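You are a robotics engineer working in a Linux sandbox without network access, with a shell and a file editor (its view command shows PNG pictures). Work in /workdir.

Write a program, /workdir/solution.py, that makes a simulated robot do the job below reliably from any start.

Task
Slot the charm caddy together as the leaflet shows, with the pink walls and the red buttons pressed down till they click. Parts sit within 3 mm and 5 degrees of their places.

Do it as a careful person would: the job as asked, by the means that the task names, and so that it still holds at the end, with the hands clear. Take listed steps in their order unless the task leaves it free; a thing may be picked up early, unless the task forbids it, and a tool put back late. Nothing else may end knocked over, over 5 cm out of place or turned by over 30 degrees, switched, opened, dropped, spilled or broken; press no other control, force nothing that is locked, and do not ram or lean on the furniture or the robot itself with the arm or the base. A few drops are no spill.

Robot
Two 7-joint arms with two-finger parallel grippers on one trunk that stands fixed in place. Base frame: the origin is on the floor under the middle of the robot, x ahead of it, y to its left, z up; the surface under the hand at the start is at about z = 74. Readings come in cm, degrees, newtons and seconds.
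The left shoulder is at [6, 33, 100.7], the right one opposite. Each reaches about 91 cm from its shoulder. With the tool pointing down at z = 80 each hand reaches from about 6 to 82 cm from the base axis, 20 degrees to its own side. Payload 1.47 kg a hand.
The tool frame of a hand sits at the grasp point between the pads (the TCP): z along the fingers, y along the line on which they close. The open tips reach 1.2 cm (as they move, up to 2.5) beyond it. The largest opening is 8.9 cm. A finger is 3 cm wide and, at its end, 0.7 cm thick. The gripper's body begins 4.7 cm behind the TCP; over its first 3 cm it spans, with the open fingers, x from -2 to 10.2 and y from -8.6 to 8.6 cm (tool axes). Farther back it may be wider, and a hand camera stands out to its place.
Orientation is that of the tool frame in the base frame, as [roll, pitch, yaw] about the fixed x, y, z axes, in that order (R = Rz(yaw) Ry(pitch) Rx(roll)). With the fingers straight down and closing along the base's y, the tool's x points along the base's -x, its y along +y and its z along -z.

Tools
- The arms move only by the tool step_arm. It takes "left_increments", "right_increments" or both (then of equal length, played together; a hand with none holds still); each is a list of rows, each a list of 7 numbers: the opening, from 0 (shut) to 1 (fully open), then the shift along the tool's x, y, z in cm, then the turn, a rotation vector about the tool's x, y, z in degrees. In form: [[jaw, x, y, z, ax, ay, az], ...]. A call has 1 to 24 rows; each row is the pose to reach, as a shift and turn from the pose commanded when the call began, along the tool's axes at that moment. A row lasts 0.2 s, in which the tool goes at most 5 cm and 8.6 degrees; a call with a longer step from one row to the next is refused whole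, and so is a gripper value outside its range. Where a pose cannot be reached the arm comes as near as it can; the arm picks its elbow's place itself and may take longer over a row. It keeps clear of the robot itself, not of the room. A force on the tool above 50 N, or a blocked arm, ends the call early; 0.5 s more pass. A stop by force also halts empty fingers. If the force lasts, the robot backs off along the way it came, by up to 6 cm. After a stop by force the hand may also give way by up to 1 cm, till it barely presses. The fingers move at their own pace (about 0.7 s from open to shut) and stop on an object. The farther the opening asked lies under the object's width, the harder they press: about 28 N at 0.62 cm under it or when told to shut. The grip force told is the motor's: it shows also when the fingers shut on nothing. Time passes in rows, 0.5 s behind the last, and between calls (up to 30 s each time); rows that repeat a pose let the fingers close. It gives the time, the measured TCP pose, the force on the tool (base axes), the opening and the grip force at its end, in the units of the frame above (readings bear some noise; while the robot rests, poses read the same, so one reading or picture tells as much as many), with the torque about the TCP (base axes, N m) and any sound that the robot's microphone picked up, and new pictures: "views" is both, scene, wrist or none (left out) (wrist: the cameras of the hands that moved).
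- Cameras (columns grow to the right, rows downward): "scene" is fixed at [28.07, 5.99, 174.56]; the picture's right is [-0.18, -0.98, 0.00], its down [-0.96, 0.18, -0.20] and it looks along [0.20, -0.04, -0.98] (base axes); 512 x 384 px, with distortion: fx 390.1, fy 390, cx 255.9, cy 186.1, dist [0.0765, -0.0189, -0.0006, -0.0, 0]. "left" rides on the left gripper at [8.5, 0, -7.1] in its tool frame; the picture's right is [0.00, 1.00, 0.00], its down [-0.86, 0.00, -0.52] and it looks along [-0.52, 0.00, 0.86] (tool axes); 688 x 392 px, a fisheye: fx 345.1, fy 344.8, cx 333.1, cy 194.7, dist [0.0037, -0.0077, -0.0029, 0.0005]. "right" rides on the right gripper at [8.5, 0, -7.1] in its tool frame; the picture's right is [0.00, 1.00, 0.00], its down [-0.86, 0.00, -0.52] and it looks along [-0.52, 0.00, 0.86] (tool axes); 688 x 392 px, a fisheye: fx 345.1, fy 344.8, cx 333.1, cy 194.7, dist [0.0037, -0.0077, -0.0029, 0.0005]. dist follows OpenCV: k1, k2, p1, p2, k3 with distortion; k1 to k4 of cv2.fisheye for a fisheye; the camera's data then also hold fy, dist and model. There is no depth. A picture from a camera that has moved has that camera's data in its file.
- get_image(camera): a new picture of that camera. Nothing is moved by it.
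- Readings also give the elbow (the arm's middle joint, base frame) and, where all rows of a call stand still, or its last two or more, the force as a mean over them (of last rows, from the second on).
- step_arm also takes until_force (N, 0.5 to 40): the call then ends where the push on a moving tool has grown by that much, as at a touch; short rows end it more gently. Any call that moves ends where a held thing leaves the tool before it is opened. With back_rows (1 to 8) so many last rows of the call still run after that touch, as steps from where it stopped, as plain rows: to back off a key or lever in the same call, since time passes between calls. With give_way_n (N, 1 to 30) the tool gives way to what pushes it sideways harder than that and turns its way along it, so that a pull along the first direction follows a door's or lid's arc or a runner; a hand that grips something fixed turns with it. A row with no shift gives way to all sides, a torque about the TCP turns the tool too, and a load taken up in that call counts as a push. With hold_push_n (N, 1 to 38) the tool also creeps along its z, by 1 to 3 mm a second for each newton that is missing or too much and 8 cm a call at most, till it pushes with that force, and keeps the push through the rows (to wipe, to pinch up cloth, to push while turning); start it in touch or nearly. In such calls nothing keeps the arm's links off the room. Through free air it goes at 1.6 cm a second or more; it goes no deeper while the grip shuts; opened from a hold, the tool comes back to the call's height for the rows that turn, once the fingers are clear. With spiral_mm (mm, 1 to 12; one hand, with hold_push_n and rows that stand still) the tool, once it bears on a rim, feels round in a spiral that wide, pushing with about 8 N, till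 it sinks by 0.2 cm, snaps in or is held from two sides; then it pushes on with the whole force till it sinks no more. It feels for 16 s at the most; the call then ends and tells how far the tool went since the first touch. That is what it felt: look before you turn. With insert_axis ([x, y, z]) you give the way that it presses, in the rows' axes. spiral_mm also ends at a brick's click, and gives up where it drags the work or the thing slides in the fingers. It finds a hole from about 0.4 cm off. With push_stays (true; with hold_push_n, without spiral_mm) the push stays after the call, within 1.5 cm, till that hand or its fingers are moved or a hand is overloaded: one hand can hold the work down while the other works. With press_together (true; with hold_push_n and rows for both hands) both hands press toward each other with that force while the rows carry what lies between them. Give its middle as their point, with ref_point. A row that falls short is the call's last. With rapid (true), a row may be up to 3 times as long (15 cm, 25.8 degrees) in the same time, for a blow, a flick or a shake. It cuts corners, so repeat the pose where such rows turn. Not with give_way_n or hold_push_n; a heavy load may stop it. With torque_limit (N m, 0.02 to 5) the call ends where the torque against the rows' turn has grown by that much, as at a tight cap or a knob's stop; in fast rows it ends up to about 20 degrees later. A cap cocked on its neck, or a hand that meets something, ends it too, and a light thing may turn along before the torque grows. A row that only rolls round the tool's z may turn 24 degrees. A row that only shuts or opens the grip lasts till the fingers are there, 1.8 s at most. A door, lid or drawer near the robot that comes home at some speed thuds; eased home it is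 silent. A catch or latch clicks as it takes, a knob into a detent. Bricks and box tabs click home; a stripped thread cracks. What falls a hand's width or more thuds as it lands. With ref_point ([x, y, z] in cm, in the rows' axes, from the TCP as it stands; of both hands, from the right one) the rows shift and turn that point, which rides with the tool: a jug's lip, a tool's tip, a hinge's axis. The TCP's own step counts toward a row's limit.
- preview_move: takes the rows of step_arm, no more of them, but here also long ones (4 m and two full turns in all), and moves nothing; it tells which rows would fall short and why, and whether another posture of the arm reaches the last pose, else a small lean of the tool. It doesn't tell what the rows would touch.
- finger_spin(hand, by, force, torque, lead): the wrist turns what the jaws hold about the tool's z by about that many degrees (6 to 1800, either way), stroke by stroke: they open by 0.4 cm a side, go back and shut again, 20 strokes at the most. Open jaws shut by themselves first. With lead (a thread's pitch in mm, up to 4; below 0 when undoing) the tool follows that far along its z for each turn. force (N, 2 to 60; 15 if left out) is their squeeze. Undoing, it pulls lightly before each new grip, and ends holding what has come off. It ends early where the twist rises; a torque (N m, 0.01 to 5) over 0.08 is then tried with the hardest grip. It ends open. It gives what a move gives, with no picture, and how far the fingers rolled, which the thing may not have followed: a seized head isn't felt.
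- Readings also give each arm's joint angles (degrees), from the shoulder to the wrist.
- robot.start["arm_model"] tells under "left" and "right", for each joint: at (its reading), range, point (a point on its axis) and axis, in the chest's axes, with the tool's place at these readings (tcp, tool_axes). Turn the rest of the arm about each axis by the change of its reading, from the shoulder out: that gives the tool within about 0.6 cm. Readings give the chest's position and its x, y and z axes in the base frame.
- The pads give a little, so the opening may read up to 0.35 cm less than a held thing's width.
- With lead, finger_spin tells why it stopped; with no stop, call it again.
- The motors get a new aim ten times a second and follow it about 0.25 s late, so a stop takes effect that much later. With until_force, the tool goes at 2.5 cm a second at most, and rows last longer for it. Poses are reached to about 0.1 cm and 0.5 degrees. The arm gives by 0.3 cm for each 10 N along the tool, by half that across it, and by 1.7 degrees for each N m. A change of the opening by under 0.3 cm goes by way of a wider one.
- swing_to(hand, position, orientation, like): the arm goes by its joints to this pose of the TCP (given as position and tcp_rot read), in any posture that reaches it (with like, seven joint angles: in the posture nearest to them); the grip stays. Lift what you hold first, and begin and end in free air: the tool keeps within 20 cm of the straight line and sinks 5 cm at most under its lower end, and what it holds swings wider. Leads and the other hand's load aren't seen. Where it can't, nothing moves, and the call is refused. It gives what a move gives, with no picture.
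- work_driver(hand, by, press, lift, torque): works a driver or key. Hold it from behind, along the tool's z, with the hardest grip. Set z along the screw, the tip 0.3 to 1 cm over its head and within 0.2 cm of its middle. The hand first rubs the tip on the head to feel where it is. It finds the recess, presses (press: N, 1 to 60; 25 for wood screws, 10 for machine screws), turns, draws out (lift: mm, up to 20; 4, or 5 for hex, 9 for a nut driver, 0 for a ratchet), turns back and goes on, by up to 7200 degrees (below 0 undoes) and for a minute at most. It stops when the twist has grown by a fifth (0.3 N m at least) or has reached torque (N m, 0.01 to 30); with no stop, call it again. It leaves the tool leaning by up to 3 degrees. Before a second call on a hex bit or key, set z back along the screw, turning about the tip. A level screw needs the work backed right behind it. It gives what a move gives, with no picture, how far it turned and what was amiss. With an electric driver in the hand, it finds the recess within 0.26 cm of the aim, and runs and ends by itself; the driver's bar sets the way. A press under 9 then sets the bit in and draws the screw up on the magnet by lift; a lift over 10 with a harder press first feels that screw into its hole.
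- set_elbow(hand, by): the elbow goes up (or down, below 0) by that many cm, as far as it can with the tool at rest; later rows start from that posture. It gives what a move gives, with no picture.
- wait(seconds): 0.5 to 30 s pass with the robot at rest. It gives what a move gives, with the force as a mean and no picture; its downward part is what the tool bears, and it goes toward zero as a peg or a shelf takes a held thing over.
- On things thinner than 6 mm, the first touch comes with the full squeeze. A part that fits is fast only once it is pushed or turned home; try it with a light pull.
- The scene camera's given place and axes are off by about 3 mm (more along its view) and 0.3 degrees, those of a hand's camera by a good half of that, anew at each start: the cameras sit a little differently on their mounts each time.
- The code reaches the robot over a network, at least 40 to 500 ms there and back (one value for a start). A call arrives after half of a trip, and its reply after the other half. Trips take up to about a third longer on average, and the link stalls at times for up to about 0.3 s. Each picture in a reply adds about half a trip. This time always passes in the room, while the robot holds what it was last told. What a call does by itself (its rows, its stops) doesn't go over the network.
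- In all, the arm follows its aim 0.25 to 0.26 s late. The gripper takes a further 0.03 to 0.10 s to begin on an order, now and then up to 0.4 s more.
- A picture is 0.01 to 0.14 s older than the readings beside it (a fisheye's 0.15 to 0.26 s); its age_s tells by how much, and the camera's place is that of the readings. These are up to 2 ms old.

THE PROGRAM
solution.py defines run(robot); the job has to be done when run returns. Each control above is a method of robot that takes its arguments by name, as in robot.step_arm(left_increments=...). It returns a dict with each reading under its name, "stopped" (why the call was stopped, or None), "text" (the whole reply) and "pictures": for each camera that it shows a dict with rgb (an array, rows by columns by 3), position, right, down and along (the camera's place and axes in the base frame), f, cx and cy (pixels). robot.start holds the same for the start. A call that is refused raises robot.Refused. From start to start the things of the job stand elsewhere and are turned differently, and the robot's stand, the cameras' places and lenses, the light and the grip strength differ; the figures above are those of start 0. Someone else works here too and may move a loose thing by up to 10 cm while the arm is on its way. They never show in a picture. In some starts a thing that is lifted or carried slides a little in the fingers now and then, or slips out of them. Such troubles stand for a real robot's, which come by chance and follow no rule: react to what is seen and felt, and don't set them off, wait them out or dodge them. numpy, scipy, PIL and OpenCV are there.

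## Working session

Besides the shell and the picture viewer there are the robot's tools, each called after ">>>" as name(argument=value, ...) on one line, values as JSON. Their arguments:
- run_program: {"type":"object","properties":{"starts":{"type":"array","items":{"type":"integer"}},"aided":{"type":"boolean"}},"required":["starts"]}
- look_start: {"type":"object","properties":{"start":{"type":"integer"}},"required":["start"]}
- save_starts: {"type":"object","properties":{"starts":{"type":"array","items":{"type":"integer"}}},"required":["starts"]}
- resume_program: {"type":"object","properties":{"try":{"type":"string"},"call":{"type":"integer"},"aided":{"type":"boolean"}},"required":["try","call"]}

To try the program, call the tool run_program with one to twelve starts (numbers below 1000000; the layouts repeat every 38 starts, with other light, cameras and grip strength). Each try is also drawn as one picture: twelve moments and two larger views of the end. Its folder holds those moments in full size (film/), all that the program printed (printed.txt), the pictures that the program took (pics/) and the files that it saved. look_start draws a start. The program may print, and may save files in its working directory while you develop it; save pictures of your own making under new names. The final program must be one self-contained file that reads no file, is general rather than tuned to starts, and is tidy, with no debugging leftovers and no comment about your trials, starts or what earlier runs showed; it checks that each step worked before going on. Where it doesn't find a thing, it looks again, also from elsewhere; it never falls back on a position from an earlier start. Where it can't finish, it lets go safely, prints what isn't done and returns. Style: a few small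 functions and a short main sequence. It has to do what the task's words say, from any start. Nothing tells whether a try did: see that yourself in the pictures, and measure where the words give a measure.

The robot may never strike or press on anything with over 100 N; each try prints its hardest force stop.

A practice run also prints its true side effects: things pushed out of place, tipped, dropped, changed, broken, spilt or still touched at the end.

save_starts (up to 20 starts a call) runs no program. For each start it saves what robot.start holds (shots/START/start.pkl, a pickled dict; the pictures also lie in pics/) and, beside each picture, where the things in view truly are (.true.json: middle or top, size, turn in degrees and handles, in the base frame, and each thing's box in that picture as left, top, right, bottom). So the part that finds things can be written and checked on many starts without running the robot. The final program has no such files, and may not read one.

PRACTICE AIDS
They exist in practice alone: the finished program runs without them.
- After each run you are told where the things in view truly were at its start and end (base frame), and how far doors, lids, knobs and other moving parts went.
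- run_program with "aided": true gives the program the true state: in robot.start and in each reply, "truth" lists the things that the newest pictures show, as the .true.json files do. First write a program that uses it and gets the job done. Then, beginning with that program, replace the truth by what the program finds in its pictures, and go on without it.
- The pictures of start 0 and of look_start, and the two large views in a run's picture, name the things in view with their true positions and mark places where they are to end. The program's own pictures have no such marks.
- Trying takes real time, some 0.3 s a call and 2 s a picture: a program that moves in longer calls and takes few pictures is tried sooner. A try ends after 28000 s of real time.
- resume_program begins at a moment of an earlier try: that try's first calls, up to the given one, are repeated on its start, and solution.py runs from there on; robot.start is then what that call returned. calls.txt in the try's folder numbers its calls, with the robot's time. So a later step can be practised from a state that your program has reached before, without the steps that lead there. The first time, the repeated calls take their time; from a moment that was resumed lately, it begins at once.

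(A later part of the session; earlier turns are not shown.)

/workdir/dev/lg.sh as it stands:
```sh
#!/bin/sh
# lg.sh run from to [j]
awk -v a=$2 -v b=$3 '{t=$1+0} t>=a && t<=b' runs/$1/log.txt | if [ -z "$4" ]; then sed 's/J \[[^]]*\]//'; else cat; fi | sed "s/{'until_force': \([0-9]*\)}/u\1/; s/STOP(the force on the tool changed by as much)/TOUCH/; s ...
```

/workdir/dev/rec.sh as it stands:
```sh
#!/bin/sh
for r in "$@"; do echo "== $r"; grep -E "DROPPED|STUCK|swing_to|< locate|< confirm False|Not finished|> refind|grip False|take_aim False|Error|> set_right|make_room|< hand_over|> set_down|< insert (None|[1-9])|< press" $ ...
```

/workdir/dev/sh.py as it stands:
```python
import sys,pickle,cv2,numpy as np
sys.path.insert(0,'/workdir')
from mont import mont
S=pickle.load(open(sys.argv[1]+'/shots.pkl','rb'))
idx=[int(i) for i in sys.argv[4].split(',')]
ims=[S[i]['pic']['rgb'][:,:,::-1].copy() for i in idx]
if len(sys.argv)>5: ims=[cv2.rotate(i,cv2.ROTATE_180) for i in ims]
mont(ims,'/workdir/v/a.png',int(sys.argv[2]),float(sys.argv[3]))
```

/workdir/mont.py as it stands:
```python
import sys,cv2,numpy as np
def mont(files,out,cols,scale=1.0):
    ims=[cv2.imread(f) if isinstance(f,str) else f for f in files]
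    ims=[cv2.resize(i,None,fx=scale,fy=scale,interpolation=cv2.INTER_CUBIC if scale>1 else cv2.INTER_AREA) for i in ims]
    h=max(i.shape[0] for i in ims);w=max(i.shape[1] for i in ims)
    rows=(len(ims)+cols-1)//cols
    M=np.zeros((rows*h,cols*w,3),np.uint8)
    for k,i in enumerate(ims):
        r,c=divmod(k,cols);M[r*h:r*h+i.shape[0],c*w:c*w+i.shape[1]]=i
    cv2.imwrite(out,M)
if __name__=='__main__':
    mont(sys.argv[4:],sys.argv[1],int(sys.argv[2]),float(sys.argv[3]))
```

```bash
cd /workdir && dev/rec.sh runs/024_start22 runs/024_start3 | head -150
```

```text
== runs/024_start22
 141.0 DROPPED [68.25 18.84 90.9 ] None None
 177.1 < locate [70.61 19.75 76.19] up [0.9 0.42 0.13] E[long wall [-0.03 0.1 -0. ] 54.4 tilt83]
 209.6 > set_right left
 236.4 < hand_over True
 236.4 > set_down right 
 299.0 < locate [ 55.97 -10. 76.98] up [0. 0. 1.] E[long wall [-0.08 -0.07 0.08] 0.1 tilt0]
 470.5 DROPPED [ 68.42 -16.16 92.27] None None
 508.8 < locate [ 70.01 -18.52 77.28] up [-0.09 -0.99 -0.07] E[divider [ 0. -0.02 -0.08] 3.2 tilt90]
 508.8 > make_room divider
 533.7 < take_aim FalseERR[end wall [-0.87 0.07 -0.05] -0.0 tilt0]
 533.7 < make_room True
 568.7 < locate [ 70.02 -18.52 77.31] up [-0.09 -0.99 -0.06] E[divider [ 0.01 0.01 -0.08] 2.3 tilt90]
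 568.7 > make_room divider
 603.3 > set_down right 
 610.4 DROPPED [ 60.86 -13.93 100.46] None thud
Not finished: the end wall that fell was not found. Still to be fitted: divider, end wall, end wall, handle ba
== runs/024_start3
 94.5 DROPPED [61.87 20.93 90.95] None None
 128.9 < locate [61.15 30.66 78.35] up [-0.71 0.49 0.5 ] E[long wall [ 0.01 -0.01 -0.08] -0.3 tilt61]
 180.9 < locate [61.16 30.66 78.36] up [-0.71 0.49 0.5 ] E[long wall [-0. -0. -0.08] -0.3 tilt61]
 236.8 < locate [61.15 30.66 78.37] up [-0.71 0.49 0.5 ] E[long wall [ 0. 0.01 -0.07] -0.3 tilt61]
 294.0 < locate [61.15 30.66 78.37] up [-0.71 0.49 0.5 ] E[long wall [ 0.01 0. -0.07] -0.3 tilt61]
 353.6 < locate [61.17 30.66 78.36] up [-0.71 0.49 0.5 ] E[long wall [-0. 0.01 -0.09] -0.1 tilt61]
 410.1 < locate [61.16 30.67 78.36] up [-0.71 0.49 0.5 ] E[long wall [-0.01 -0.01 -0.08] -0.2 tilt61]
 470.4 < locate [61.16 30.67 78.36] up [-0.71 0.49 0.5 ] E[long wall [-0.01 -0. -0.08] -0.2 tilt61]
 530.9 < locate [61.15 30.65 78.36] up [-0.71 0.49 0.5 ] E[long wall [ 0.01 0. -0.08] -0.2 tilt61]
 582.9 < locate [61.17 30.66 78.35] up [-0.71 0.49 0.5 ] E[long wall [-0. -0. -0.09] -0.2 tilt61]
 639.3 < locate [61.15 30.66 78.35] up [-0.71 0.49 0.5 ] E[long wall [ 0.01 -0.01 -0.08] -0.2 tilt61]
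 639.3 > make_room long wall
 678.8 > set_down left 
 697.2 < make_room True
 733.4 < locate [60.53 30.49 77.24] up [-0.83 0.56 0.01] E[long wall [-0.06 -0.06 -0.11] -2.7 tilt90]
 776.6 < locate [45.82 9.9 76.96] up [-0. 0. 1.] E[long wall [ 0.02 -0.01 0.06] 0.1 tilt0]
 831.5 < locate [60.49 30.51 77.27] up [-0.83 0.56 -0. ] E[long wall [-0.06 -0.03 -0.07] -52.7 tilt90]
 886.4 < locate [60.49 30.51 77.26] up [-0.83 0.56 -0. ] E[long wall [-0.06 -0.04 -0.07] -17.8 tilt90]
 942.8 < locate [60.49 30.51 77.27] up [-0.83 0.56 -0. ] E[long wall [-0.06 -0.03 -0.07] -12.0 tilt90]
 999.7 < locate [60.48 30.52 77.25] up [-0.83 0.56 0.01] E[long wall [-0.06 -0.05 -0.06] 11.6 tilt90]
1026.6 grip False
1058.8 < locate [60.5 30.51 77.28] up [-0.83 0.56 0. ] E[long wall [-0.07 -0.02 -0.07] 68.2 tilt90]
1095.3 > set_right right
1117.3 < hand_over True
1117.3 > set_down left 
1185.9 < locate [44.02 -2.28 76.95] up [0. 0. 1.] E[long wall [-0.08 0.02 0.05] 0.0 tilt0]
1341.4 DROPPED [54.99 -7.84 96.63] None None
1376.0 < locate [ 55.78 -10.44 75.04] up [ 0.72 0.63 -0.29] E[divider [-0.02 0.12 -0.08] -0.9 tilt104]
1409.4 > set_right right
1409.4 > set_down right 
1475.2 < locate [41.99 10.06 74.36] up [ 0. -1. -0.02] E[divider [0.09 0.06 0.04] -2.6 tilt90]
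1509.8 > set_right left
1530.1 < hand_over True
1530.1 > set_down right 
1590.7 < locate [42.19 4.05 76.52] up [-0. -0. 1.] E[divider [ 0. -0.1 0.02] 0.2 tilt0]
1669.8 DROPPED [ 56.97 -8.15 100.79] None None
1716.8 < locate [53.14 -3.51 75.39] up [0.65 0.74 0.18] E[end wall [ 0.04 0. -0.04] 0.6 tilt80]
1716.8 > make_room end wall
1765.8 < make_room True
1813.2 < locate [49.44 1.31 74.34] up [0.97 0.23 0.01] E[end wall [-0.1 0.04 0.02] 1.1 tilt90]
1813.2 > make_room end wall
1813.2 < make_room False
1883.7 < locate [49.45 1.33 74.35] up [0.97 0.23 0.01] E[end wall [-0.08 0.05 0.03] 24.7 tilt90]
1883.7 > make_room end wall
1883.7 < make_room False
1943.1 < locate [49.46 1.33 74.34] up [0.97 0.23 0.01] E[end wall [-0.08 0.04 0.04] 8.4 tilt90]
1943.1 > make_room end wall
1943.1 < make_room False
2011.7 < locate [49.46 1.33 74.33] up [0.97 0.23 0. ] E[end wall [-0.08 0.03 0.04] 40.0 tilt90]
2011.7 > make_room end wall
2011.7 < make_room False
2081.4 < locate [49.43 1.34 74.34] up [0.97 0.23 0. ] E[end wall [-0.07 0.04 0.02] 29.3 tilt90]
2081.4 > make_room end wall
2081.4 < make_room False
2139.5 < locate [49.46 1.34 74.35] up [0.97 0.23 0.01] E[end wall [-0.08 0.05 0.05] -26.9 tilt90]
2139.5 > make_room end wall
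2139.5 < make_room False
2176.8 grip False
2214.3 < locate [49.45 1.33 74.32] up [0.97 0.23 0. ] E[end wall [-0.08 0.02 0.03] 68.4 tilt90]
2214.3 > make_room end wall
2214.3 < make_room False
2247.0 grip False
2292.1 < locate [49.45 1.34 74.31] up [0.97 0.23 0. ] E[end wall [-0.07 0.01 0.04] 0.7 tilt90]
2292.1 > make_room end wall
2292.1 < make_room False
2332.7 grip False
2376.0 < locate [49.46 1.33 74.32] up [0.97 0.23 0. ] E[end wall [-0.08 0.02 0.04] 52.8 tilt90]
2376.0 > make_room end wall
2376.0 < make_room False
2405.1 grip False
2441.2 < locate [49.49 1.36 74.35] up [0.97 0.23 0. ] E[end wall [-0.06 0.05 0.08] -78.9 tilt90]
2441.2 > make_room end wall
2441.2 < make_room False
2473.3 grip False
2506.4 < locate [49.45 1.35 74.33] up [0.97 0.23 0. ] E[end wall [-0.07 0.03 0.04] -26.9 tilt90]
2506.4 > make_room end wall
2506.4 < make_room False
2544.9 grip False
2585.8 < locate [49.46 1.34 74.33] up [0.97 0.23 0. ] E[end wall [-0.07 0.03 0.04] -14.3 tilt90]
2585.8 > make_room end wall
2585.8 < make_room False
2621.2 grip False
2661.2 < locate [49.44 1.33 74.34] up [0.97 0.23 0. ] E[end wall [-0.08 0.04 0.02] 20.5 tilt90]
2661.2 > make_room end wall
2661.2 < make_room False
2690.8 grip False
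2725.8 < locate [49.45 1.34 74.34] up [0.97 0.23 0. ] E[end wall [-0.07 0.04 0.04] -39.2 tilt90]
2725.8 > make_room end wall
2725.8 < make_room False
2761.0 grip False
2795.6 < locate [49.45 1.33 74.35] up [0.97 0.23 0.01] E[end wall [-0.08 0.05 0.03] 6.2 tilt90]
2795.6 > make_room end wall
2795.6 < make_room False
2830.9 grip False
2874.0 < locate [49.45 1.34 74.34] up [0.97 0.23 0.01] E[end wall [-0.07 0.04 0.03] 10.3 tilt90]
2874.0 > make_room end wall
2874.0 < make_room False
2915.0 grip False
2961.2 < locate [49.47 1.34 74.33] up [0.97 0.23 0. ] E[end wall [-0.08 0.03 0.05] 21.1 tilt90]
2961.2 > make_room end wall
2961.2 < make_room False
2997.4 grip False
3040.2 < locate [49.44 1.34 74.33] up [0.97 0.23 0. ] E[end wall [-0.07 0.03 0.02] 39.5 tilt90]
3040.2 > make_room end wall
3040.2 < make_room False
3081.7 grip False
3116.1 < locate [49.46 1.34 74.32] up [0.97 0.23 0. ] E[end wall [-0.07 0.02 0.04] 9.3 tilt90]
3116.1 > make_room end wall
3116.1 < make_room False
3155.9 grip False
3198.6 < locate [49.45 1.34 74.33] up [0.97 0.23 0. ] E[end wall [-0.07 0.03 0.04] -40.1 tilt90]
3198.6 > make_room end wall
3238.2 < make_room True
3280.3 < locate [51.31 2.79 74.33] up [0.94 0.35 0. ] E[end wall [-0.01 0.03 0.01] -5.7 tilt90]
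3280.3 > make_room end wall
3310.3 < make_room True
3347.0 < locate [49.77 5.34 74.37] up [0.93 0.35 0. ] E[end wall [-0.08 0.06 0.04] -78.6 tilt90]
3347.0 > make_room end wall
3379.1 < make_room True
Not finished: the end wall could not be fitted. Still to be fitted: end wall, end wall, handle bar, button, bu
```

View /workdir/runs/024_start22/film.png

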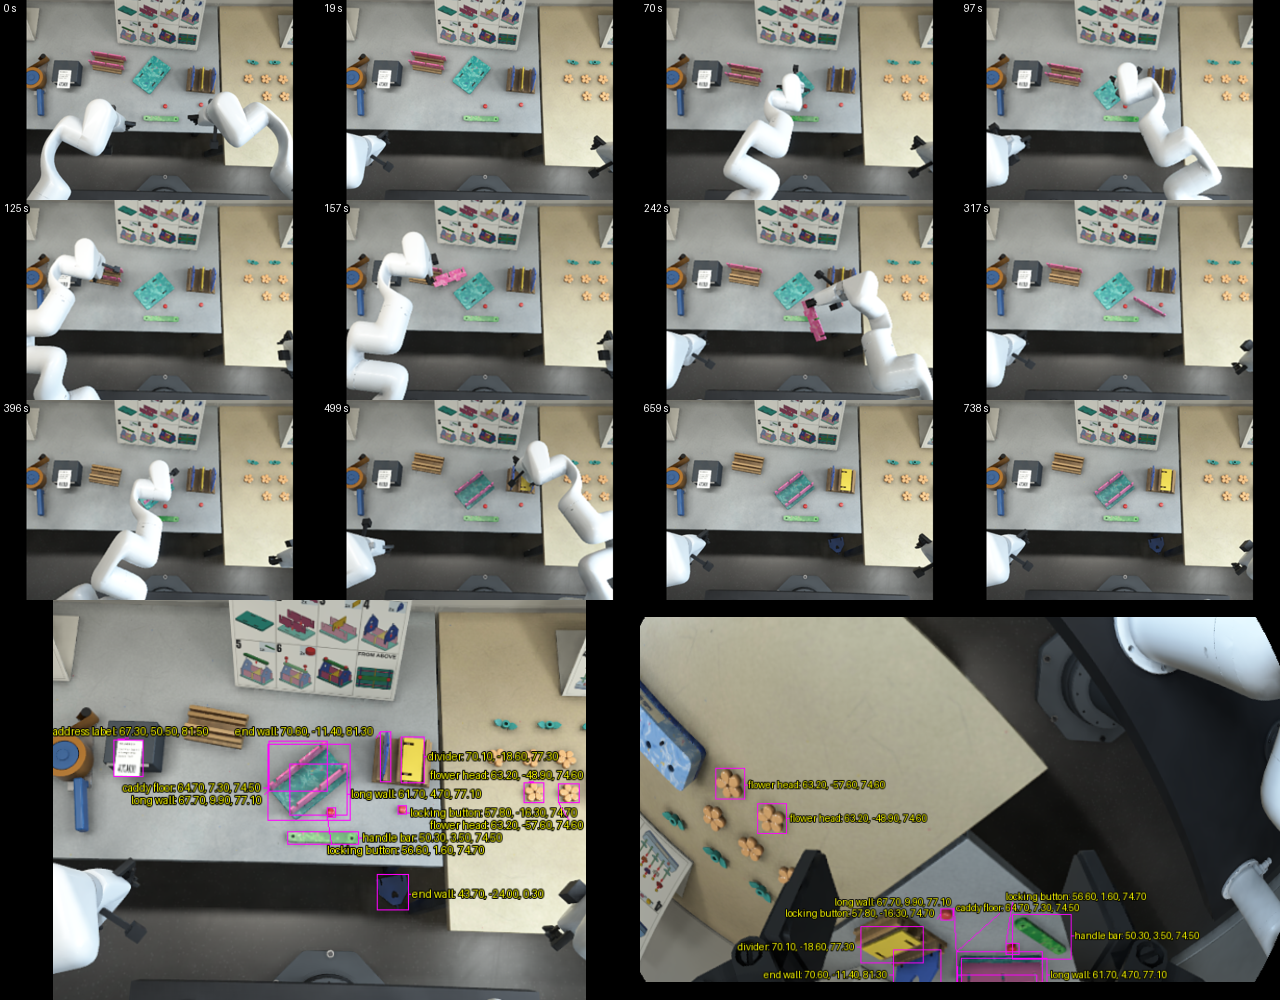

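View /workdir/runs/024_start3/film.png

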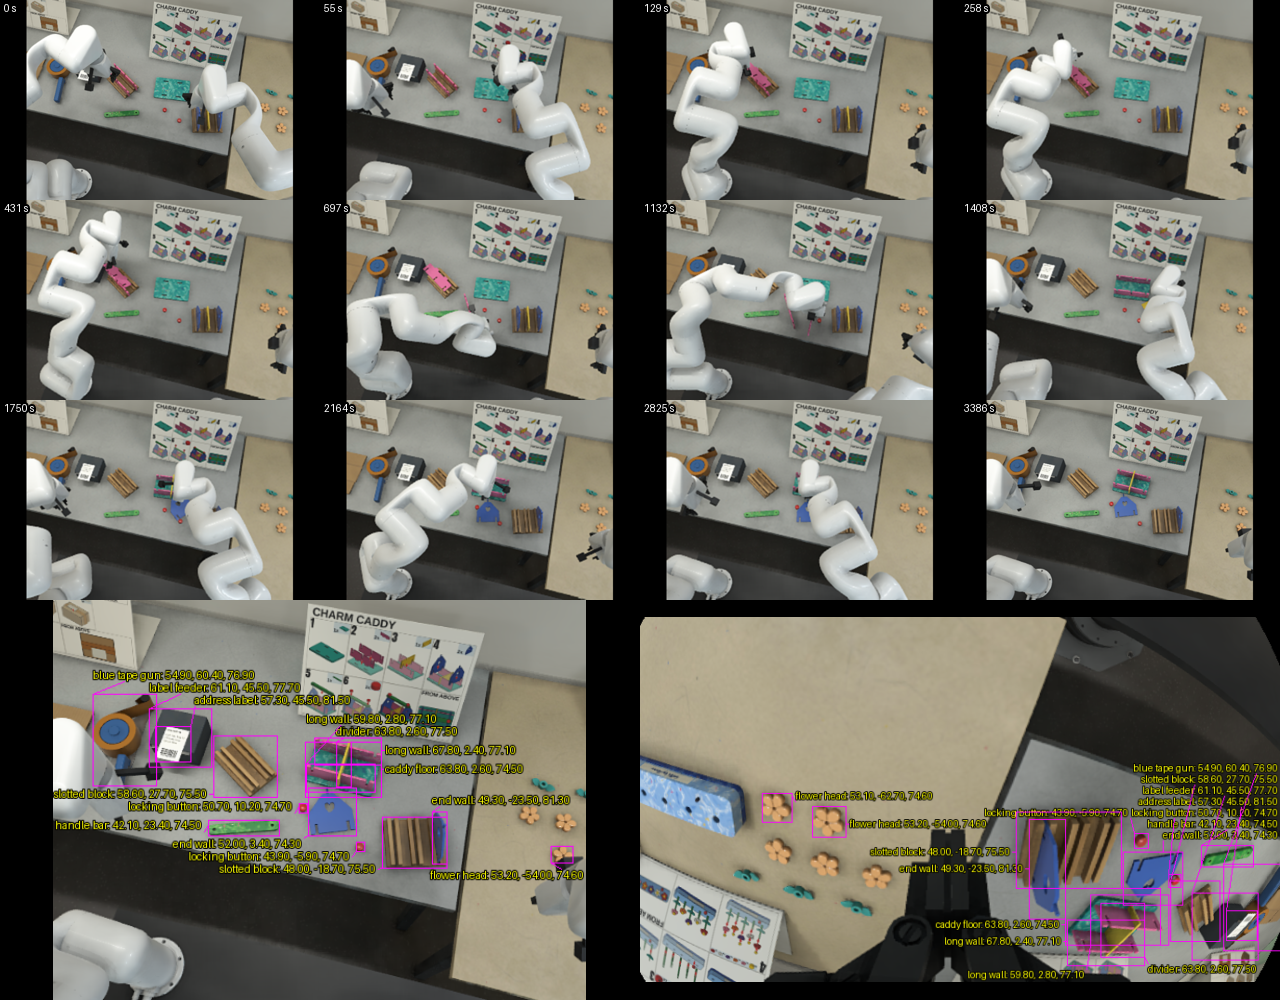

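```bash
cd /workdir && dev/lg.sh 024_start3 1700 1890 | grep -vE " \. [lr] |pic " | cut -c1-220; echo; dev/lg.sh 024_start3 2139 2180 | cut -c1-200; sed -n 118,150p src/d_plan.py
```

```text
1716.8 set_elbow right [-135.1, -20.3, 162.0, 109.5, 7.9, 51.4, 110.7] None
1716.8 find_fallen True [53.14 -3.51 75.31] tilt 80 ERR[end wall [ 0.04 -0.09 -0.06] 0.6 tilt80]
1716.8 < locate [53.14 -3.51 75.39] up [0.65 0.74 0.18] above 0 ERR[end wall [ 0.04 0. -0.04] 0.6 tilt80]
1716.8 choose end wall left cost 244.8 lean -2 open 2.6 at [56. -0.89 76.09] y139.6 in part [-0.43 0. 9.96] goal [61.53 -5.4 84.96] y4.5
1716.8 choose end wall left cost 90.1 lean 0 open 2.6 at [57.08 1.02 78.79] y-131.0 in part [ 0. 2.26 12.56] goal [57.08 1.02 78.79] y-131.0
1716.8 > make_room end wall
1716.8 choose end wall left cost 244.8 lean -2 open 2.6 at [56. -0.89 76.09] y139.6 in part [-0.43 0. 9.96] goal [61.53 -5.4 84.96] y4.5
1716.8 choose end wall left cost 90.1 lean 0 open 2.6 at [57.08 1.02 78.79] y-131.0 in part [ 0. 2.26 12.56] goal [57.08 1.02 78.79] y-131.0
1716.8 choose end wall right cost 0.1 lean 0 open 0.0 at [53.14 -3.51 78.29] y-85.4 in part [0.01 2.85 6.57] goal [47.64 6.02 78.29] y-85.4
1716.8 > slide end wall 
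1765.8 < make_room True
1765.8 > locate end wall 
1773.8 set_elbow right [-167.2, 45.3, 157.6, 140.9, -15.9, 82.7, -33.6] None
1786.8 find_fallen True [49.47 1.33 74.37] tilt 90 ERR[end wall [-0.08 0.07 0.06] 72.3 tilt90]
1813.2 set_elbow left [2.2, 21.5, 40.7, 114.1, -18.0, 50.7, -103.8] None
1813.2 find_fallen True [49.44 1.31 74.32] tilt 90 ERR[end wall [-0.1 0.02 0.02] 1.1 tilt90]
1813.2 < locate [49.44 1.31 74.34] up [0.97 0.23 0.01] above 0 ERR[end wall [-0.1 0.04 0.02] 1.1 tilt90]
1813.2 choose end wall left cost 259.6 lean 0 open 1.5 at [54.21 3.62 74.38] y105.1 in part [ 1.13 0. 11.23] goal [60.44 -4.57 86.23] y-179.3
1813.2 choose end wall left cost 90.1 lean 0 open 2.6 at [55.37 2.73 76.69] y-166.6 in part [ 0. 2.3 12.17] goal [55.37 2.73 76.69] y-166.6
1813.2 > make_room end wall
1813.2 choose end wall left cost 259.6 lean 0 open 1.5 at [54.21 3.62 74.38] y105.1 in part [ 1.13 0. 11.23] goal [60.44 -4.57 86.23] y-179.3
1813.2 choose end wall left cost 90.1 lean 0 open 2.6 at [55.37 2.73 76.69] y-166.6 in part [ 0. 2.3 12.17] goal [55.37 2.73 76.69] y-166.6
1813.2 choose none
1813.2 < make_room False
1842.9 > locate end wall 
1856.9 find_fallen True [49.46 1.3 74.35] tilt 90 ERR[end wall [-0.11 0.05 0.04] -28.4 tilt90]
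1883.7 find_fallen True [49.45 1.33 74.33] tilt 90 ERR[end wall [-0.08 0.03 0.03] 24.7 tilt90]
1883.7 < locate [49.45 1.33 74.35] up [0.97 0.23 0.01] above 0 ERR[end wall [-0.08 0.05 0.03] 24.7 tilt90]
1883.7 choose end wall left cost 260.2 lean 0 open 1.5 at [54.22 3.63 74.39] y128.7 in part [ 1.13 0. 11.23] goal [60.43 -4.57 86.23] y-179.4
1883.7 choose end wall left cost 90.1 lean -0 open 2.6 at [55.38 2.74 76.69] y13.4 in part [ 0.01 2.3 12.16] goal [55.38 2.74 76.69] y13.4
1883.7 > make_room end wall
1883.7 choose end wall left cost 260.2 lean 0 open 1.5 at [54.22 3.63 74.39] y128.7 in part [ 1.13 0. 11.23] goal [60.43 -4.57 86.23] y-179.4
1883.7 choose end wall left cost 90.1 lean -0 open 2.6 at [55.38 2.74 76.69] y13.4 in part [ 0.01 2.3 12.16] goal [55.38 2.74 76.69] y13.4
1883.7 choose none
1883.7 < make_room False

2139.5 set_elbow left [-131.3, -17.3, 162.5, 114.5, 6.5, 49.0, 111.5] None
2139.5 pic 202 left 
2139.5 find_fallen True [49.46 1.34 74.29] tilt 90 ERR[end wall [-0.08 -0.01 0.05] -26.9 tilt90]
2139.5 < locate [49.46 1.34 74.35] up [0.97 0.23 0.01] above 0 ERR[end wall [-0.08 0.05 0.05] -26.9 tilt90]
2139.5 choose end wall left cost 262.2 lean 0 open 1.5 at [54.23 3.65 74.37] y77.1 in part [ 1.13 0. 11.23] goal [60.54 -4.48 86.23] y-179.4
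2139.5 choose end wall left cost 102.1 lean -0 open 2.6 at [55.39 2.76 76.68] y13.5 in part [-0.01 2.3 12.16] goal [55.39 2.76 76.68] y13.5
2139.5 > make_room end wall
2139.5 choose end wall left cost 262.2 lean 0 open 1.5 at [54.23 3.65 74.37] y77.1 in part [ 1.13 0. 11.23] goal [60.54 -4.48 86.23] y-179.4
2139.5 choose end wall left cost 102.1 lean -0 open 2.6 at [55.39 2.76 76.68] y13.5 in part [-0.01 2.3 12.16] goal [55.39 2.76 76.68] y13.5
2139.5 choose none
2139.5 < make_room False
2164.3 . l 24 [53.78 3.6 85.93] y87 e0.11/0.3 F [-0.6, -0.7, -0.3] g2.54 
2167.3 . l 12 [55.36 2.71 85.99] y13 e0.06/0.2 F [1.7, -0.3, -0.1] g2.54 
2170.6 . l 5 [55.25 2.81 80.13] y13 e0.16/0.2 F [-0.1, -0.6, 1.2] g2.54 u4 
2172.6 . l 7 [55.47 2.67 77.81] y13 e0.17/0.2 F [0.5, 0.8, 0.1] g2.54 u4 
2173.8 . l 10 [55.45 2.66 77.51] y13 e1.53/0.2 F [-0.4, -0.4, 1.6] g2.54 u3 TOUCH 
2175.0 . l 3 [55.47 2.69 77.59] y13 e0.06/0.0 F [-0.8, -0.1, 0.1] g2.54 
2176.8 . l 6 [55.48 2.7 80.61] y13 e0.02/0.0 F [-0.1, 0.8, -0.1] g2.54 
2176.8 grip False
2176.8 > locate end wall 
2178.6 . l 6 [55.52 2.65 86.02] y13 e0.07/0.1 F [-0.1, -0.6, 0.3] g8.89 
    return cost


def choose(cell, part, options, goals, without=()):
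    """The best plan for taking a part to one of some goals, were some others not there."""
    relief = Relief(cell.standing([*without, part] if part.shape.colour else part.group))
    best = Plan(np.inf, None, None, None)
    for grasp, arm in product(sorted(options, key=lambda grasp: grasp.cost), cell.arms):
        T = part.T @ grasp.T
        cost = grasp.cost + 0.02 * max(0, 5 - arm.side * T[1, 3])
        if cost < best.cost:
            cost += sum(12 for other, failed in part.failures if other is arm and norm(turn_of(inv(failed) @ T)) < 25)
            cost += pose_cost(cell, arm, T, hand_points(grasp.opening, grasp.width), relief, 13 if part.shape is DIVIDER else 8)
        for goal in goals:
            if cost < best.cost:
                total = cost + 0.002 * abs(arm.wrist_turn(goal @ grasp.T) - arm.wrist_turn(T))
                if goal is not part.T:
                    total += pose_cost(cell, arm, goal @ grasp.T, hand_points(max(grasp.opening, 2.4)), relief)
                best = Plan(total, arm, grasp, goal) if total < best.cost else best
    return best


def plan_pick(cell, part, without=()):
    """The best way to take a part: to its seat, or, with no goal, to set it right first."""
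    shape, floor = part.shape, cell.floor.T
    seat = max(open_seats(cell, shape), key=lambda seat: (floor @ seat)[0, 3])
    goals = [floor @ seat @ pose(yaw=yaw) for yaw in range(0, 360, 30 if shape is BUTTON else 180)]
    direct = choose(cell, part, grasps(shape), goals, without)
    if part.upright or shape is BAR:
        return direct
    righting = choose(cell, part, (edge_grasps if shape.standing else tipping_grasps)(part), [part.T], without)
    return min(direct, righting._replace(goal=None), key=lambda plan: plan.cost)
```

```bash
cd /workdir && dev/lg.sh 024_start3 128 300 | grep -vE "pic " | cut -c1-200 | head -80; ls dev
```

```text
 128.9 . l 19 [59.35 34.13 89.32] y-63 e0.10/0.1 F [0.0, -0.4, -0.6] g8.86 
 128.9 find_fallen True [61.15 30.66 78.35] tilt 60 ERR[long wall [ 0.01 -0.01 -0.08] -0.3 tilt61]
 128.9 < locate [61.15 30.66 78.35] up [-0.71 0.49 0.5 ] above 0 ERR[long wall [ 0.01 -0.01 -0.08] -0.3 tilt61]
 128.9 choose long wall left cost 22.1 lean -10 open 2.6 at [63.67 37.85 79.49] y-124.3 in part [-7.35 0. 5.25] goal [64.57 9.46 79.35] y-84.4
 128.9 choose long wall left cost 12.2 lean -0 open 6.6 at [65.52 37.73 79.44] y-124.5 in part [-8.3 0.75 3.83] goal [65.52 37.73 79.44] y-124.5
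 145.6 . l 11 [65.37 37.81 86.03] y-124 e0.17/0.2 F [0.4, 0.0, -0.6] g6.55 
 147.6 . l 4 [65.58 37.66 83.45] y-124 e0.52/0.5 F [-2.5, -0.5, 1.1] g6.61 u4 TOUCH 
 147.6 > locate long wall 
 149.0 . l 4 [65.55 37.71 86.07] y-124 e0.08/0.1 F [0.3, -0.7, 0.4] g8.89 
 151.9 . l 11 [57.43 37.82 97.99] y-63 e0.07/0.2 F [-0.1, -0.1, -0.6] g8.89 
 156.5 . l 19 [69.21 30.28 97.88] y177 e0.14/0.5 F [-0.6, 1.0, 0.0] g8.89 
 161.2 . l 19 [56.81 23.85 98.01] y58 e0.07/0.2 F [1.3, -0.5, 0.1] g8.89 
 161.2 find_fallen True [61.17 30.66 78.32] tilt 60 ERR[long wall [-0. -0.03 -0.11] -0.3 tilt61]
 171.5 . l 6 [59.02 27.33 89.34] y58 e0.05/0.3 F [0.8, -0.5, -0.4] g8.89 
 176.2 . l 19 [65.3 30.44 89.22] y177 e0.17/0.3 F [-0.5, 0.5, 0.2] g8.89 
 180.9 . l 19 [59.12 34.14 89.34] y-62 e0.21/0.4 F [0.0, -0.2, -0.1] g8.89 
 180.9 find_fallen True [61.16 30.66 78.36] tilt 60 ERR[long wall [-0. -0. -0.08] -0.3 tilt61]
 180.9 < locate [61.16 30.66 78.36] up [-0.71 0.49 0.5 ] above 0 ERR[long wall [-0. -0. -0.08] -0.3 tilt61]
 180.9 choose long wall left cost 21.8 lean -10 open 2.6 at [63.67 37.86 79.5 ] y-124.3 in part [-7.35 0. 5.25] goal [64.57 9.46 79.35] y-84.4
 180.9 choose long wall left cost 12.2 lean 0 open 6.6 at [65.53 37.73 79.44] y55.6 in part [-8.3 0.75 3.83] goal [65.53 37.73 79.44] y55.6
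 199.8 . l 24 [63.87 36.84 86.96] y121 e0.13/0.5 F [0.2, -0.1, -0.4] g6.60 
 202.6 . l 11 [65.56 37.67 85.94] y56 e0.09/0.3 F [0.3, 0.9, -0.2] g6.60 
 204.7 . l 4 [65.51 37.72 83.48] y56 e0.54/0.3 F [-1.0, 1.2, 1.0] g6.60 u4 TOUCH 
 204.7 > locate long wall 
 206.1 . l 4 [65.51 37.69 85.91] y56 e0.10/0.1 F [0.7, 0.0, 0.6] g8.90 
 208.5 . l 9 [56.96 23.95 97.94] y57 e0.12/0.3 F [0.7, 0.0, -0.1] g8.90 
 213.2 . l 19 [69.02 30.39 98.06] y178 e0.16/0.3 F [-0.2, 0.1, -0.7] g8.90 
 217.7 . l 18 [57.41 37.7 98.03] y-63 e0.08/0.4 F [0.8, 0.7, -0.2] g8.90 
 217.7 find_fallen True [61.16 30.65 78.4 ] tilt 60 ERR[long wall [ 0.01 0.04 -0.07] -0.1 tilt61]
 227.4 . l 6 [59.4 34.12 89.42] y-62 e0.12/0.3 F [0.3, -0.6, 0.0] g8.90 
 232.1 . l 19 [65.06 30.72 89.44] y178 e0.26/0.3 F [-0.1, 0.5, -0.7] g8.90 
 236.8 . l 19 [59.05 27.19 89.43] y58 e0.10/0.4 F [0.0, 1.2, 0.1] g8.90 
 236.8 find_fallen True [61.15 30.66 78.37] tilt 60 ERR[long wall [ 0. 0.01 -0.07] -0.3 tilt61]
 236.8 < locate [61.15 30.66 78.37] up [-0.71 0.49 0.5 ] above 0 ERR[long wall [ 0. 0.01 -0.07] -0.3 tilt61]
 236.8 choose long wall left cost 22.0 lean -10 open 2.6 at [63.67 37.85 79.51] y-124.3 in part [-7.35 0. 5.25] goal [64.57 9.46 79.35] y-84.4
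 236.8 choose long wall left cost 15.5 lean 27 open 6.6 at [64.92 36.86 79.79] y-124.4 in part [-7.25 1.04 4. ] goal [64.92 36.86 79.79] y-124.4
 257.6 . l 24 [64.05 35.53 86.8 ] y-150 e0.07/0.1 F [-0.5, 0.2, 0.3] g6.61 
 259.4 . l 6 [64.99 36.84 86.41] y-124 e0.07/0.3 F [-0.3, 0.8, -0.7] g6.61 
 261.5 . l 4 [64.98 36.77 83.33] y-124 e0.11/0.3 F [-1.1, 0.3, 0.4] g6.61 u4 TOUCH 
 261.5 > locate long wall 
 263.1 . l 5 [64.9 36.82 86.35] y-124 e0.11/0.0 F [0.1, -0.3, -0.4] g8.89 
 266.6 . l 14 [57.46 37.6 98.11] y-63 e0.19/0.1 F [0.0, -0.3, 1.0] g8.89 
 271.2 . l 19 [69.22 30.38 97.98] y177 e0.10/0.2 F [0.3, 0.2, 0.3] g8.89 
 275.7 . l 18 [56.8 23.95 97.98] y58 e0.07/0.3 F [-0.2, -1.4, -0.7] g8.89 
 275.7 find_fallen True [61.17 30.64 78.38] tilt 60 ERR[long wall [ 0. 0.03 -0.09] -0.2 tilt61]
 284.6 . l 6 [59.08 27.23 89.4 ] y57 e0.07/0.2 F [1.0, 0.5, -0.2] g8.89 
 289.4 . l 19 [65.15 30.47 89.32] y178 e0.06/0.0 F [-0.5, -0.2, 1.1] g8.89 
 294.0 . l 19 [59.32 34.15 89.38] y-62 e0.04/0.3 F [0.2, 0.0, 1.0] g8.89 
 294.0 find_fallen True [61.15 30.66 78.37] tilt 60 ERR[long wall [ 0.01 0. -0.07] -0.3 tilt61]
 294.0 < locate [61.15 30.66 78.37] up [-0.71 0.49 0.5 ] above 0 ERR[long wall [ 0.01 0. -0.07] -0.3 tilt61]
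 294.0 choose long wall left cost 21.8 lean -10 open 2.6 at [63.67 37.85 79.51] y-124.3 in part [-7.35 0. 5.25] goal [64.57 9.46 79.35] y-84.4
 294.0 choose long wall left cost 15.5 lean 27 open 6.6 at [66.12 38.59 79.79] y55.5 in part [-9.35 1.04 4. ] goal [66.12 38.59 79.79] y55.5
crop.py
data.py
debug.py
e1.py
e2.py
e3.py
e4.py
e5.py
geo.py
inject.py
lg.sh
lib.py
lib0.py
rec.sh
sh.py
snd.py
sum.sh
t_btn.py
t_fallen.py
t_grip.py
t_hand.py
t_hover.py
t_j6.py
t_loc.py
t_meet.py
t_mg.py
t_mg2.py
t_moved.py
t_plan.py
t_press.py
t_rec.py
t_search.py
t_slide.py
tries.py
variants.py
x_all.py
x_back.py
x_drop.py
x_flip.py
x_pop.py
```

```bash
cd /workdir && python3 dev/sh.py runs/024_start3 2 1 197,200,201,202 && cat dev/t_rec.py | head -40
```

```text
# plans for parts that really fell in earlier runs
__name__='x';exec(open('/workdir/dev/t_plan.py').read())
SH={s.name:s for s in (FLOOR,LONG_WALL,DIVIDER,END_WALL,BAR,BUTTON)}
import re
def d(pl,p): return 'none' if pl.arm is None else '%s cost %.0f lean %.0f open %.1f in %s %s'%(pl.arm.name,pl.cost,lean_of(p.T@pl.grasp.T),pl.grasp.opening,pl.grasp.T[:3,3],'right' if pl.goal is None else (pl.goal-p.T)[:3,3])
for run in sys.argv[1:]:
    S=pickle.load(open(run+'/shots.pkl','rb'));L=open(run+'/log.txt').read().split('\n');last=None
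    for k,l in enumerate(L):
        if '< locate' not in l: continue
        mid=np.array(re.search(r'\[(.*?)\]',l).group(1).split(),float)
        if last is not None and norm(mid-last)<1: continue
        last=mid
        nxt=[x for x in L[k:] if ' pic ' in x]
        if not nxt: continue
        s=S[int(nxt[0].split()[2])];c=Cell(Rb)
        for p,(n,T,ab) in zip(c.parts,s['parts']): p.T,p.above=T,ab
        for j in s['placed'][1:]: c.parts[j].join(c.floor.group)
        p=min(coloured(c.parts),key=lambda p:norm(p.middle-mid))
        if norm(p.middle-mid)>1 or p in c.floor.group: continue
        p.join([]);p.handled=True
        c.back=82;c.bench=cv2.convexHull(np.vstack([c.obstacles()[:,:2],[(40,-20),(40,30)]]).astype(np.float32))
        t0=time.time();pl=plan_pick(c,p)
        print(run[5:],p.shape.name,p.middle,'tilt %.0f'%np.degrees(np.arccos(p.T[2,2])),d(pl,p),'%.0fs'%(time.time()-t0))
        if pl.cost>HOPELESS:
            t0=time.time();nb=neighbour_in_the_way(c,p)
            print('     neighbour',nb and (nb[0].shape.name,nb[0].place,d(nb[1],nb[0])),'drag',d(plan_drag(c,p),p),'%.0fs'%(time.time()-t0))
```

View /workdir/v/a.png

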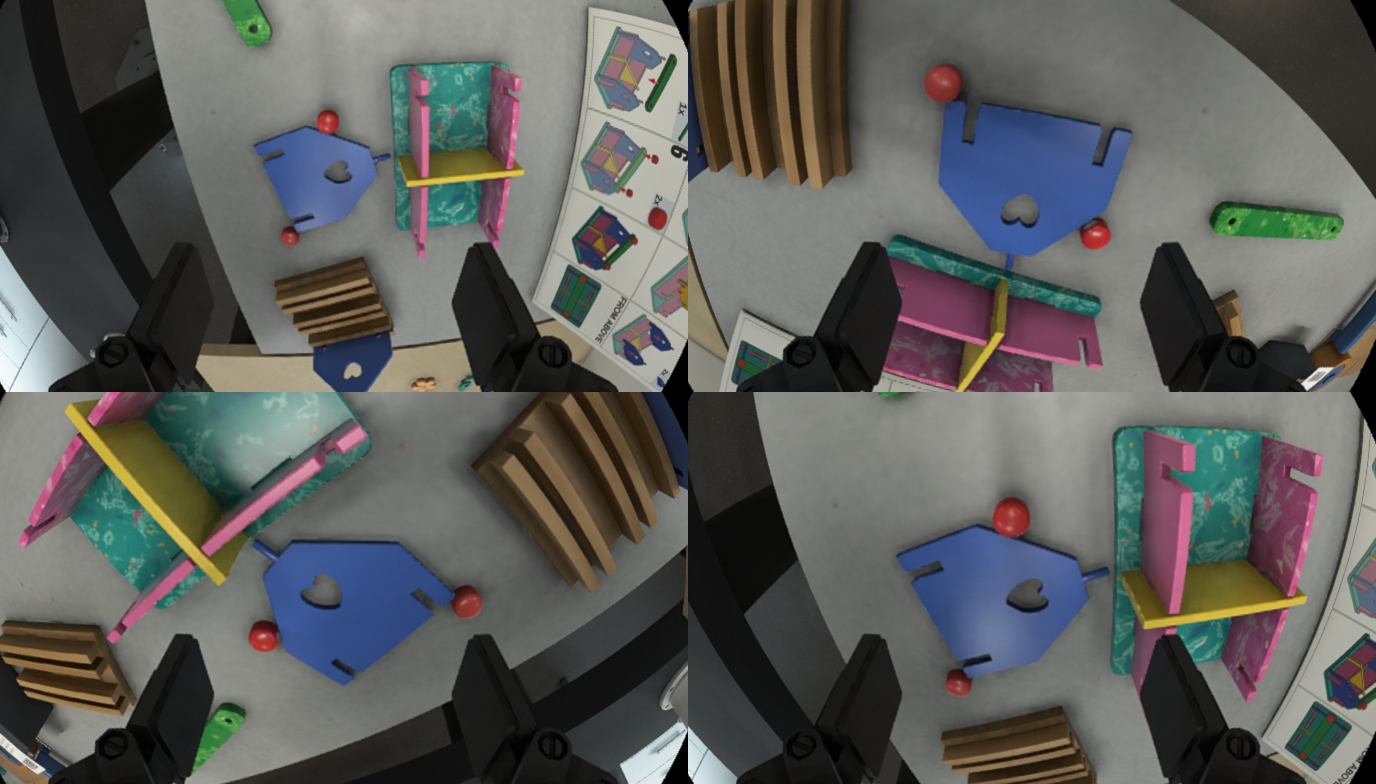

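```bash
cd /workdir && sed -n 150,180p src/d_plan.py; cat /tmp/ed.py; cat dev/t_plan.py | head -30
```

```text
def neighbour_in_the_way(cell, part):
    """A loose part that keeps the hands from another, and the plan for gripping it; None if there is none."""
    near = [other for other in cell.loose() if other is not part and other.upright
            and norm((other.middle - part.middle)[:2]) < 7 + max(other.shape.extent[0], part.shape.extent[0])]
    if near and plan_pick(cell, part, near).cost < HOPELESS:
        for other in sorted(near, key=lambda other: (plan_pick(cell, part, [other]).cost, norm(other.middle - part.middle))):
            plan = choose(cell, other, grasps(other.shape), [other.T])
            if plan.cost < HOPELESS:
                return other, plan
    return None


def plan_drag(cell, part):
    """The best way to draw a part with the fingertips to where it has more room."""
    relief, body = Relief(cell.standing([part])), apply(part.T, part.shape.points)
    core, ways = body + 0.25 * (part.middle - body) + UP * 0.2, []
    for heading in range(0, 360, 10):
        for way in np.outer(range(1, 15), pose(yaw=heading)[:3, 0]):
            if relief.clearance(core + way) < 0:
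                break
            if norm(way) > 2.5 and depth_in(cell.bench, part.middle + way) > min(2, depth_in(cell.bench, part.middle)):
                cramped = np.mean(relief.heights(body + way) > TABLE)
                ways.append((10 * cramped + 0.1 * norm((part.middle + way)[:2] - (54, 0)) + 0.05 * norm(way), tuple(way)))
    spots = part.middle + np.outer((0, -0.3, 0.3, -0.6, 0.6), part.shape.extent[0] * part.T[:3, 0])
    spots[:, 2] = Relief([part]).heights(spots)[:, 2]
    options = touches(part, spots, range(0, 360, 45), LEANS, 0.0)
    return choose(cell, part, options, [shifted(part.T, way) for _, way in sorted(ways)[:3]])


def load(n):
    global s,p
    p='/workdir/'+(n if '/' in n else 'src/'+n);s=open(p).read()
def save(): open(p,'w').write(s)
def rep(a,b,n=1):
    global s
    assert s.count(a)>=1,a
    s=s.replace(a,b) if n==0 else s.replace(a,b,n)
def between(a,b,new):
    global s
    i=s.index(a);j=s.index(b,i) if b else len(s)
    s=s[:i]+new+s[j:]
import time,glob,sys
exec(''.join(open(f).read() for f in sorted(glob.glob('/workdir/src/*.py'))));exec(open('/workdir/dev/data.py').read())
np.set_printoptions(precision=1,suppress=True)
class Rb: start=pickle.load(open('/workdir/shots/0/start.pkl','rb'))
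def make(T):
    c=Cell(Rb);tp=true_parts(T);g=lambda s:[p for p in tp if p.shape is s]
    if len(g(LONG_WALL))<2 or len(g(END_WALL))<2 or len(g(BUTTON))<2 or not g(BAR): return None
    c.floor.T=g(FLOOR)[0].T;c.loose(BAR)[0].T=g(BAR)[0].T
    for a,b in zip(c.loose(BUTTON),g(BUTTON)): a.T=b.T
    for s in (LONG_WALL,END_WALL):
        a,b=g(s)[:2];move_group(c.loose(s)[0].group,pose((a.place+b.place)/2*[1,1,0],yaw_of(a.T)))
    c.back=c.obstacles()[:,0].max()+3
    return c
if __name__=='__main__':
  for n,pic,T in samples(('scene',)):
    if n.startswith('start') or (len(sys.argv)>1 and n[1:-5] not in sys.argv[1:]): continue
    c=make(T)
    if c is None: print(n,'incomplete');continue
    t0=time.time();g=floor_goal(c)
    line='%s (%.0f,%.0f,%.0f)->(%.0f,%.0f,%.0f) %s'%(n[:-5],*c.floor.place[:2],yaw_of(c.floor.T),*g[:2,3],yaw_of(g),floor_cost(c,np.array([c.floor.T,g])))
    c.floor.T=g
    for shape,kind in KINDS.items():
        for _ in kind.seats:
            part=min(c.loose(shape),key=lambda p:norm(p.place-c.floor.place));pl=plan_pick(c,part);g=pl.grasp
            line+=' |%s%s %.0f l%.0f a%.1f o%.1f'%(shape.name[0],pl.arm.name[0],pl.cost,lean_of(g.T),apply(g.T,(0,0,2.5))[0],g.opening)
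            part.T=pl.goal;part.join(c.floor.group)
    print(line,'%.0fs'%(time.time()-t0),flush=True)
```

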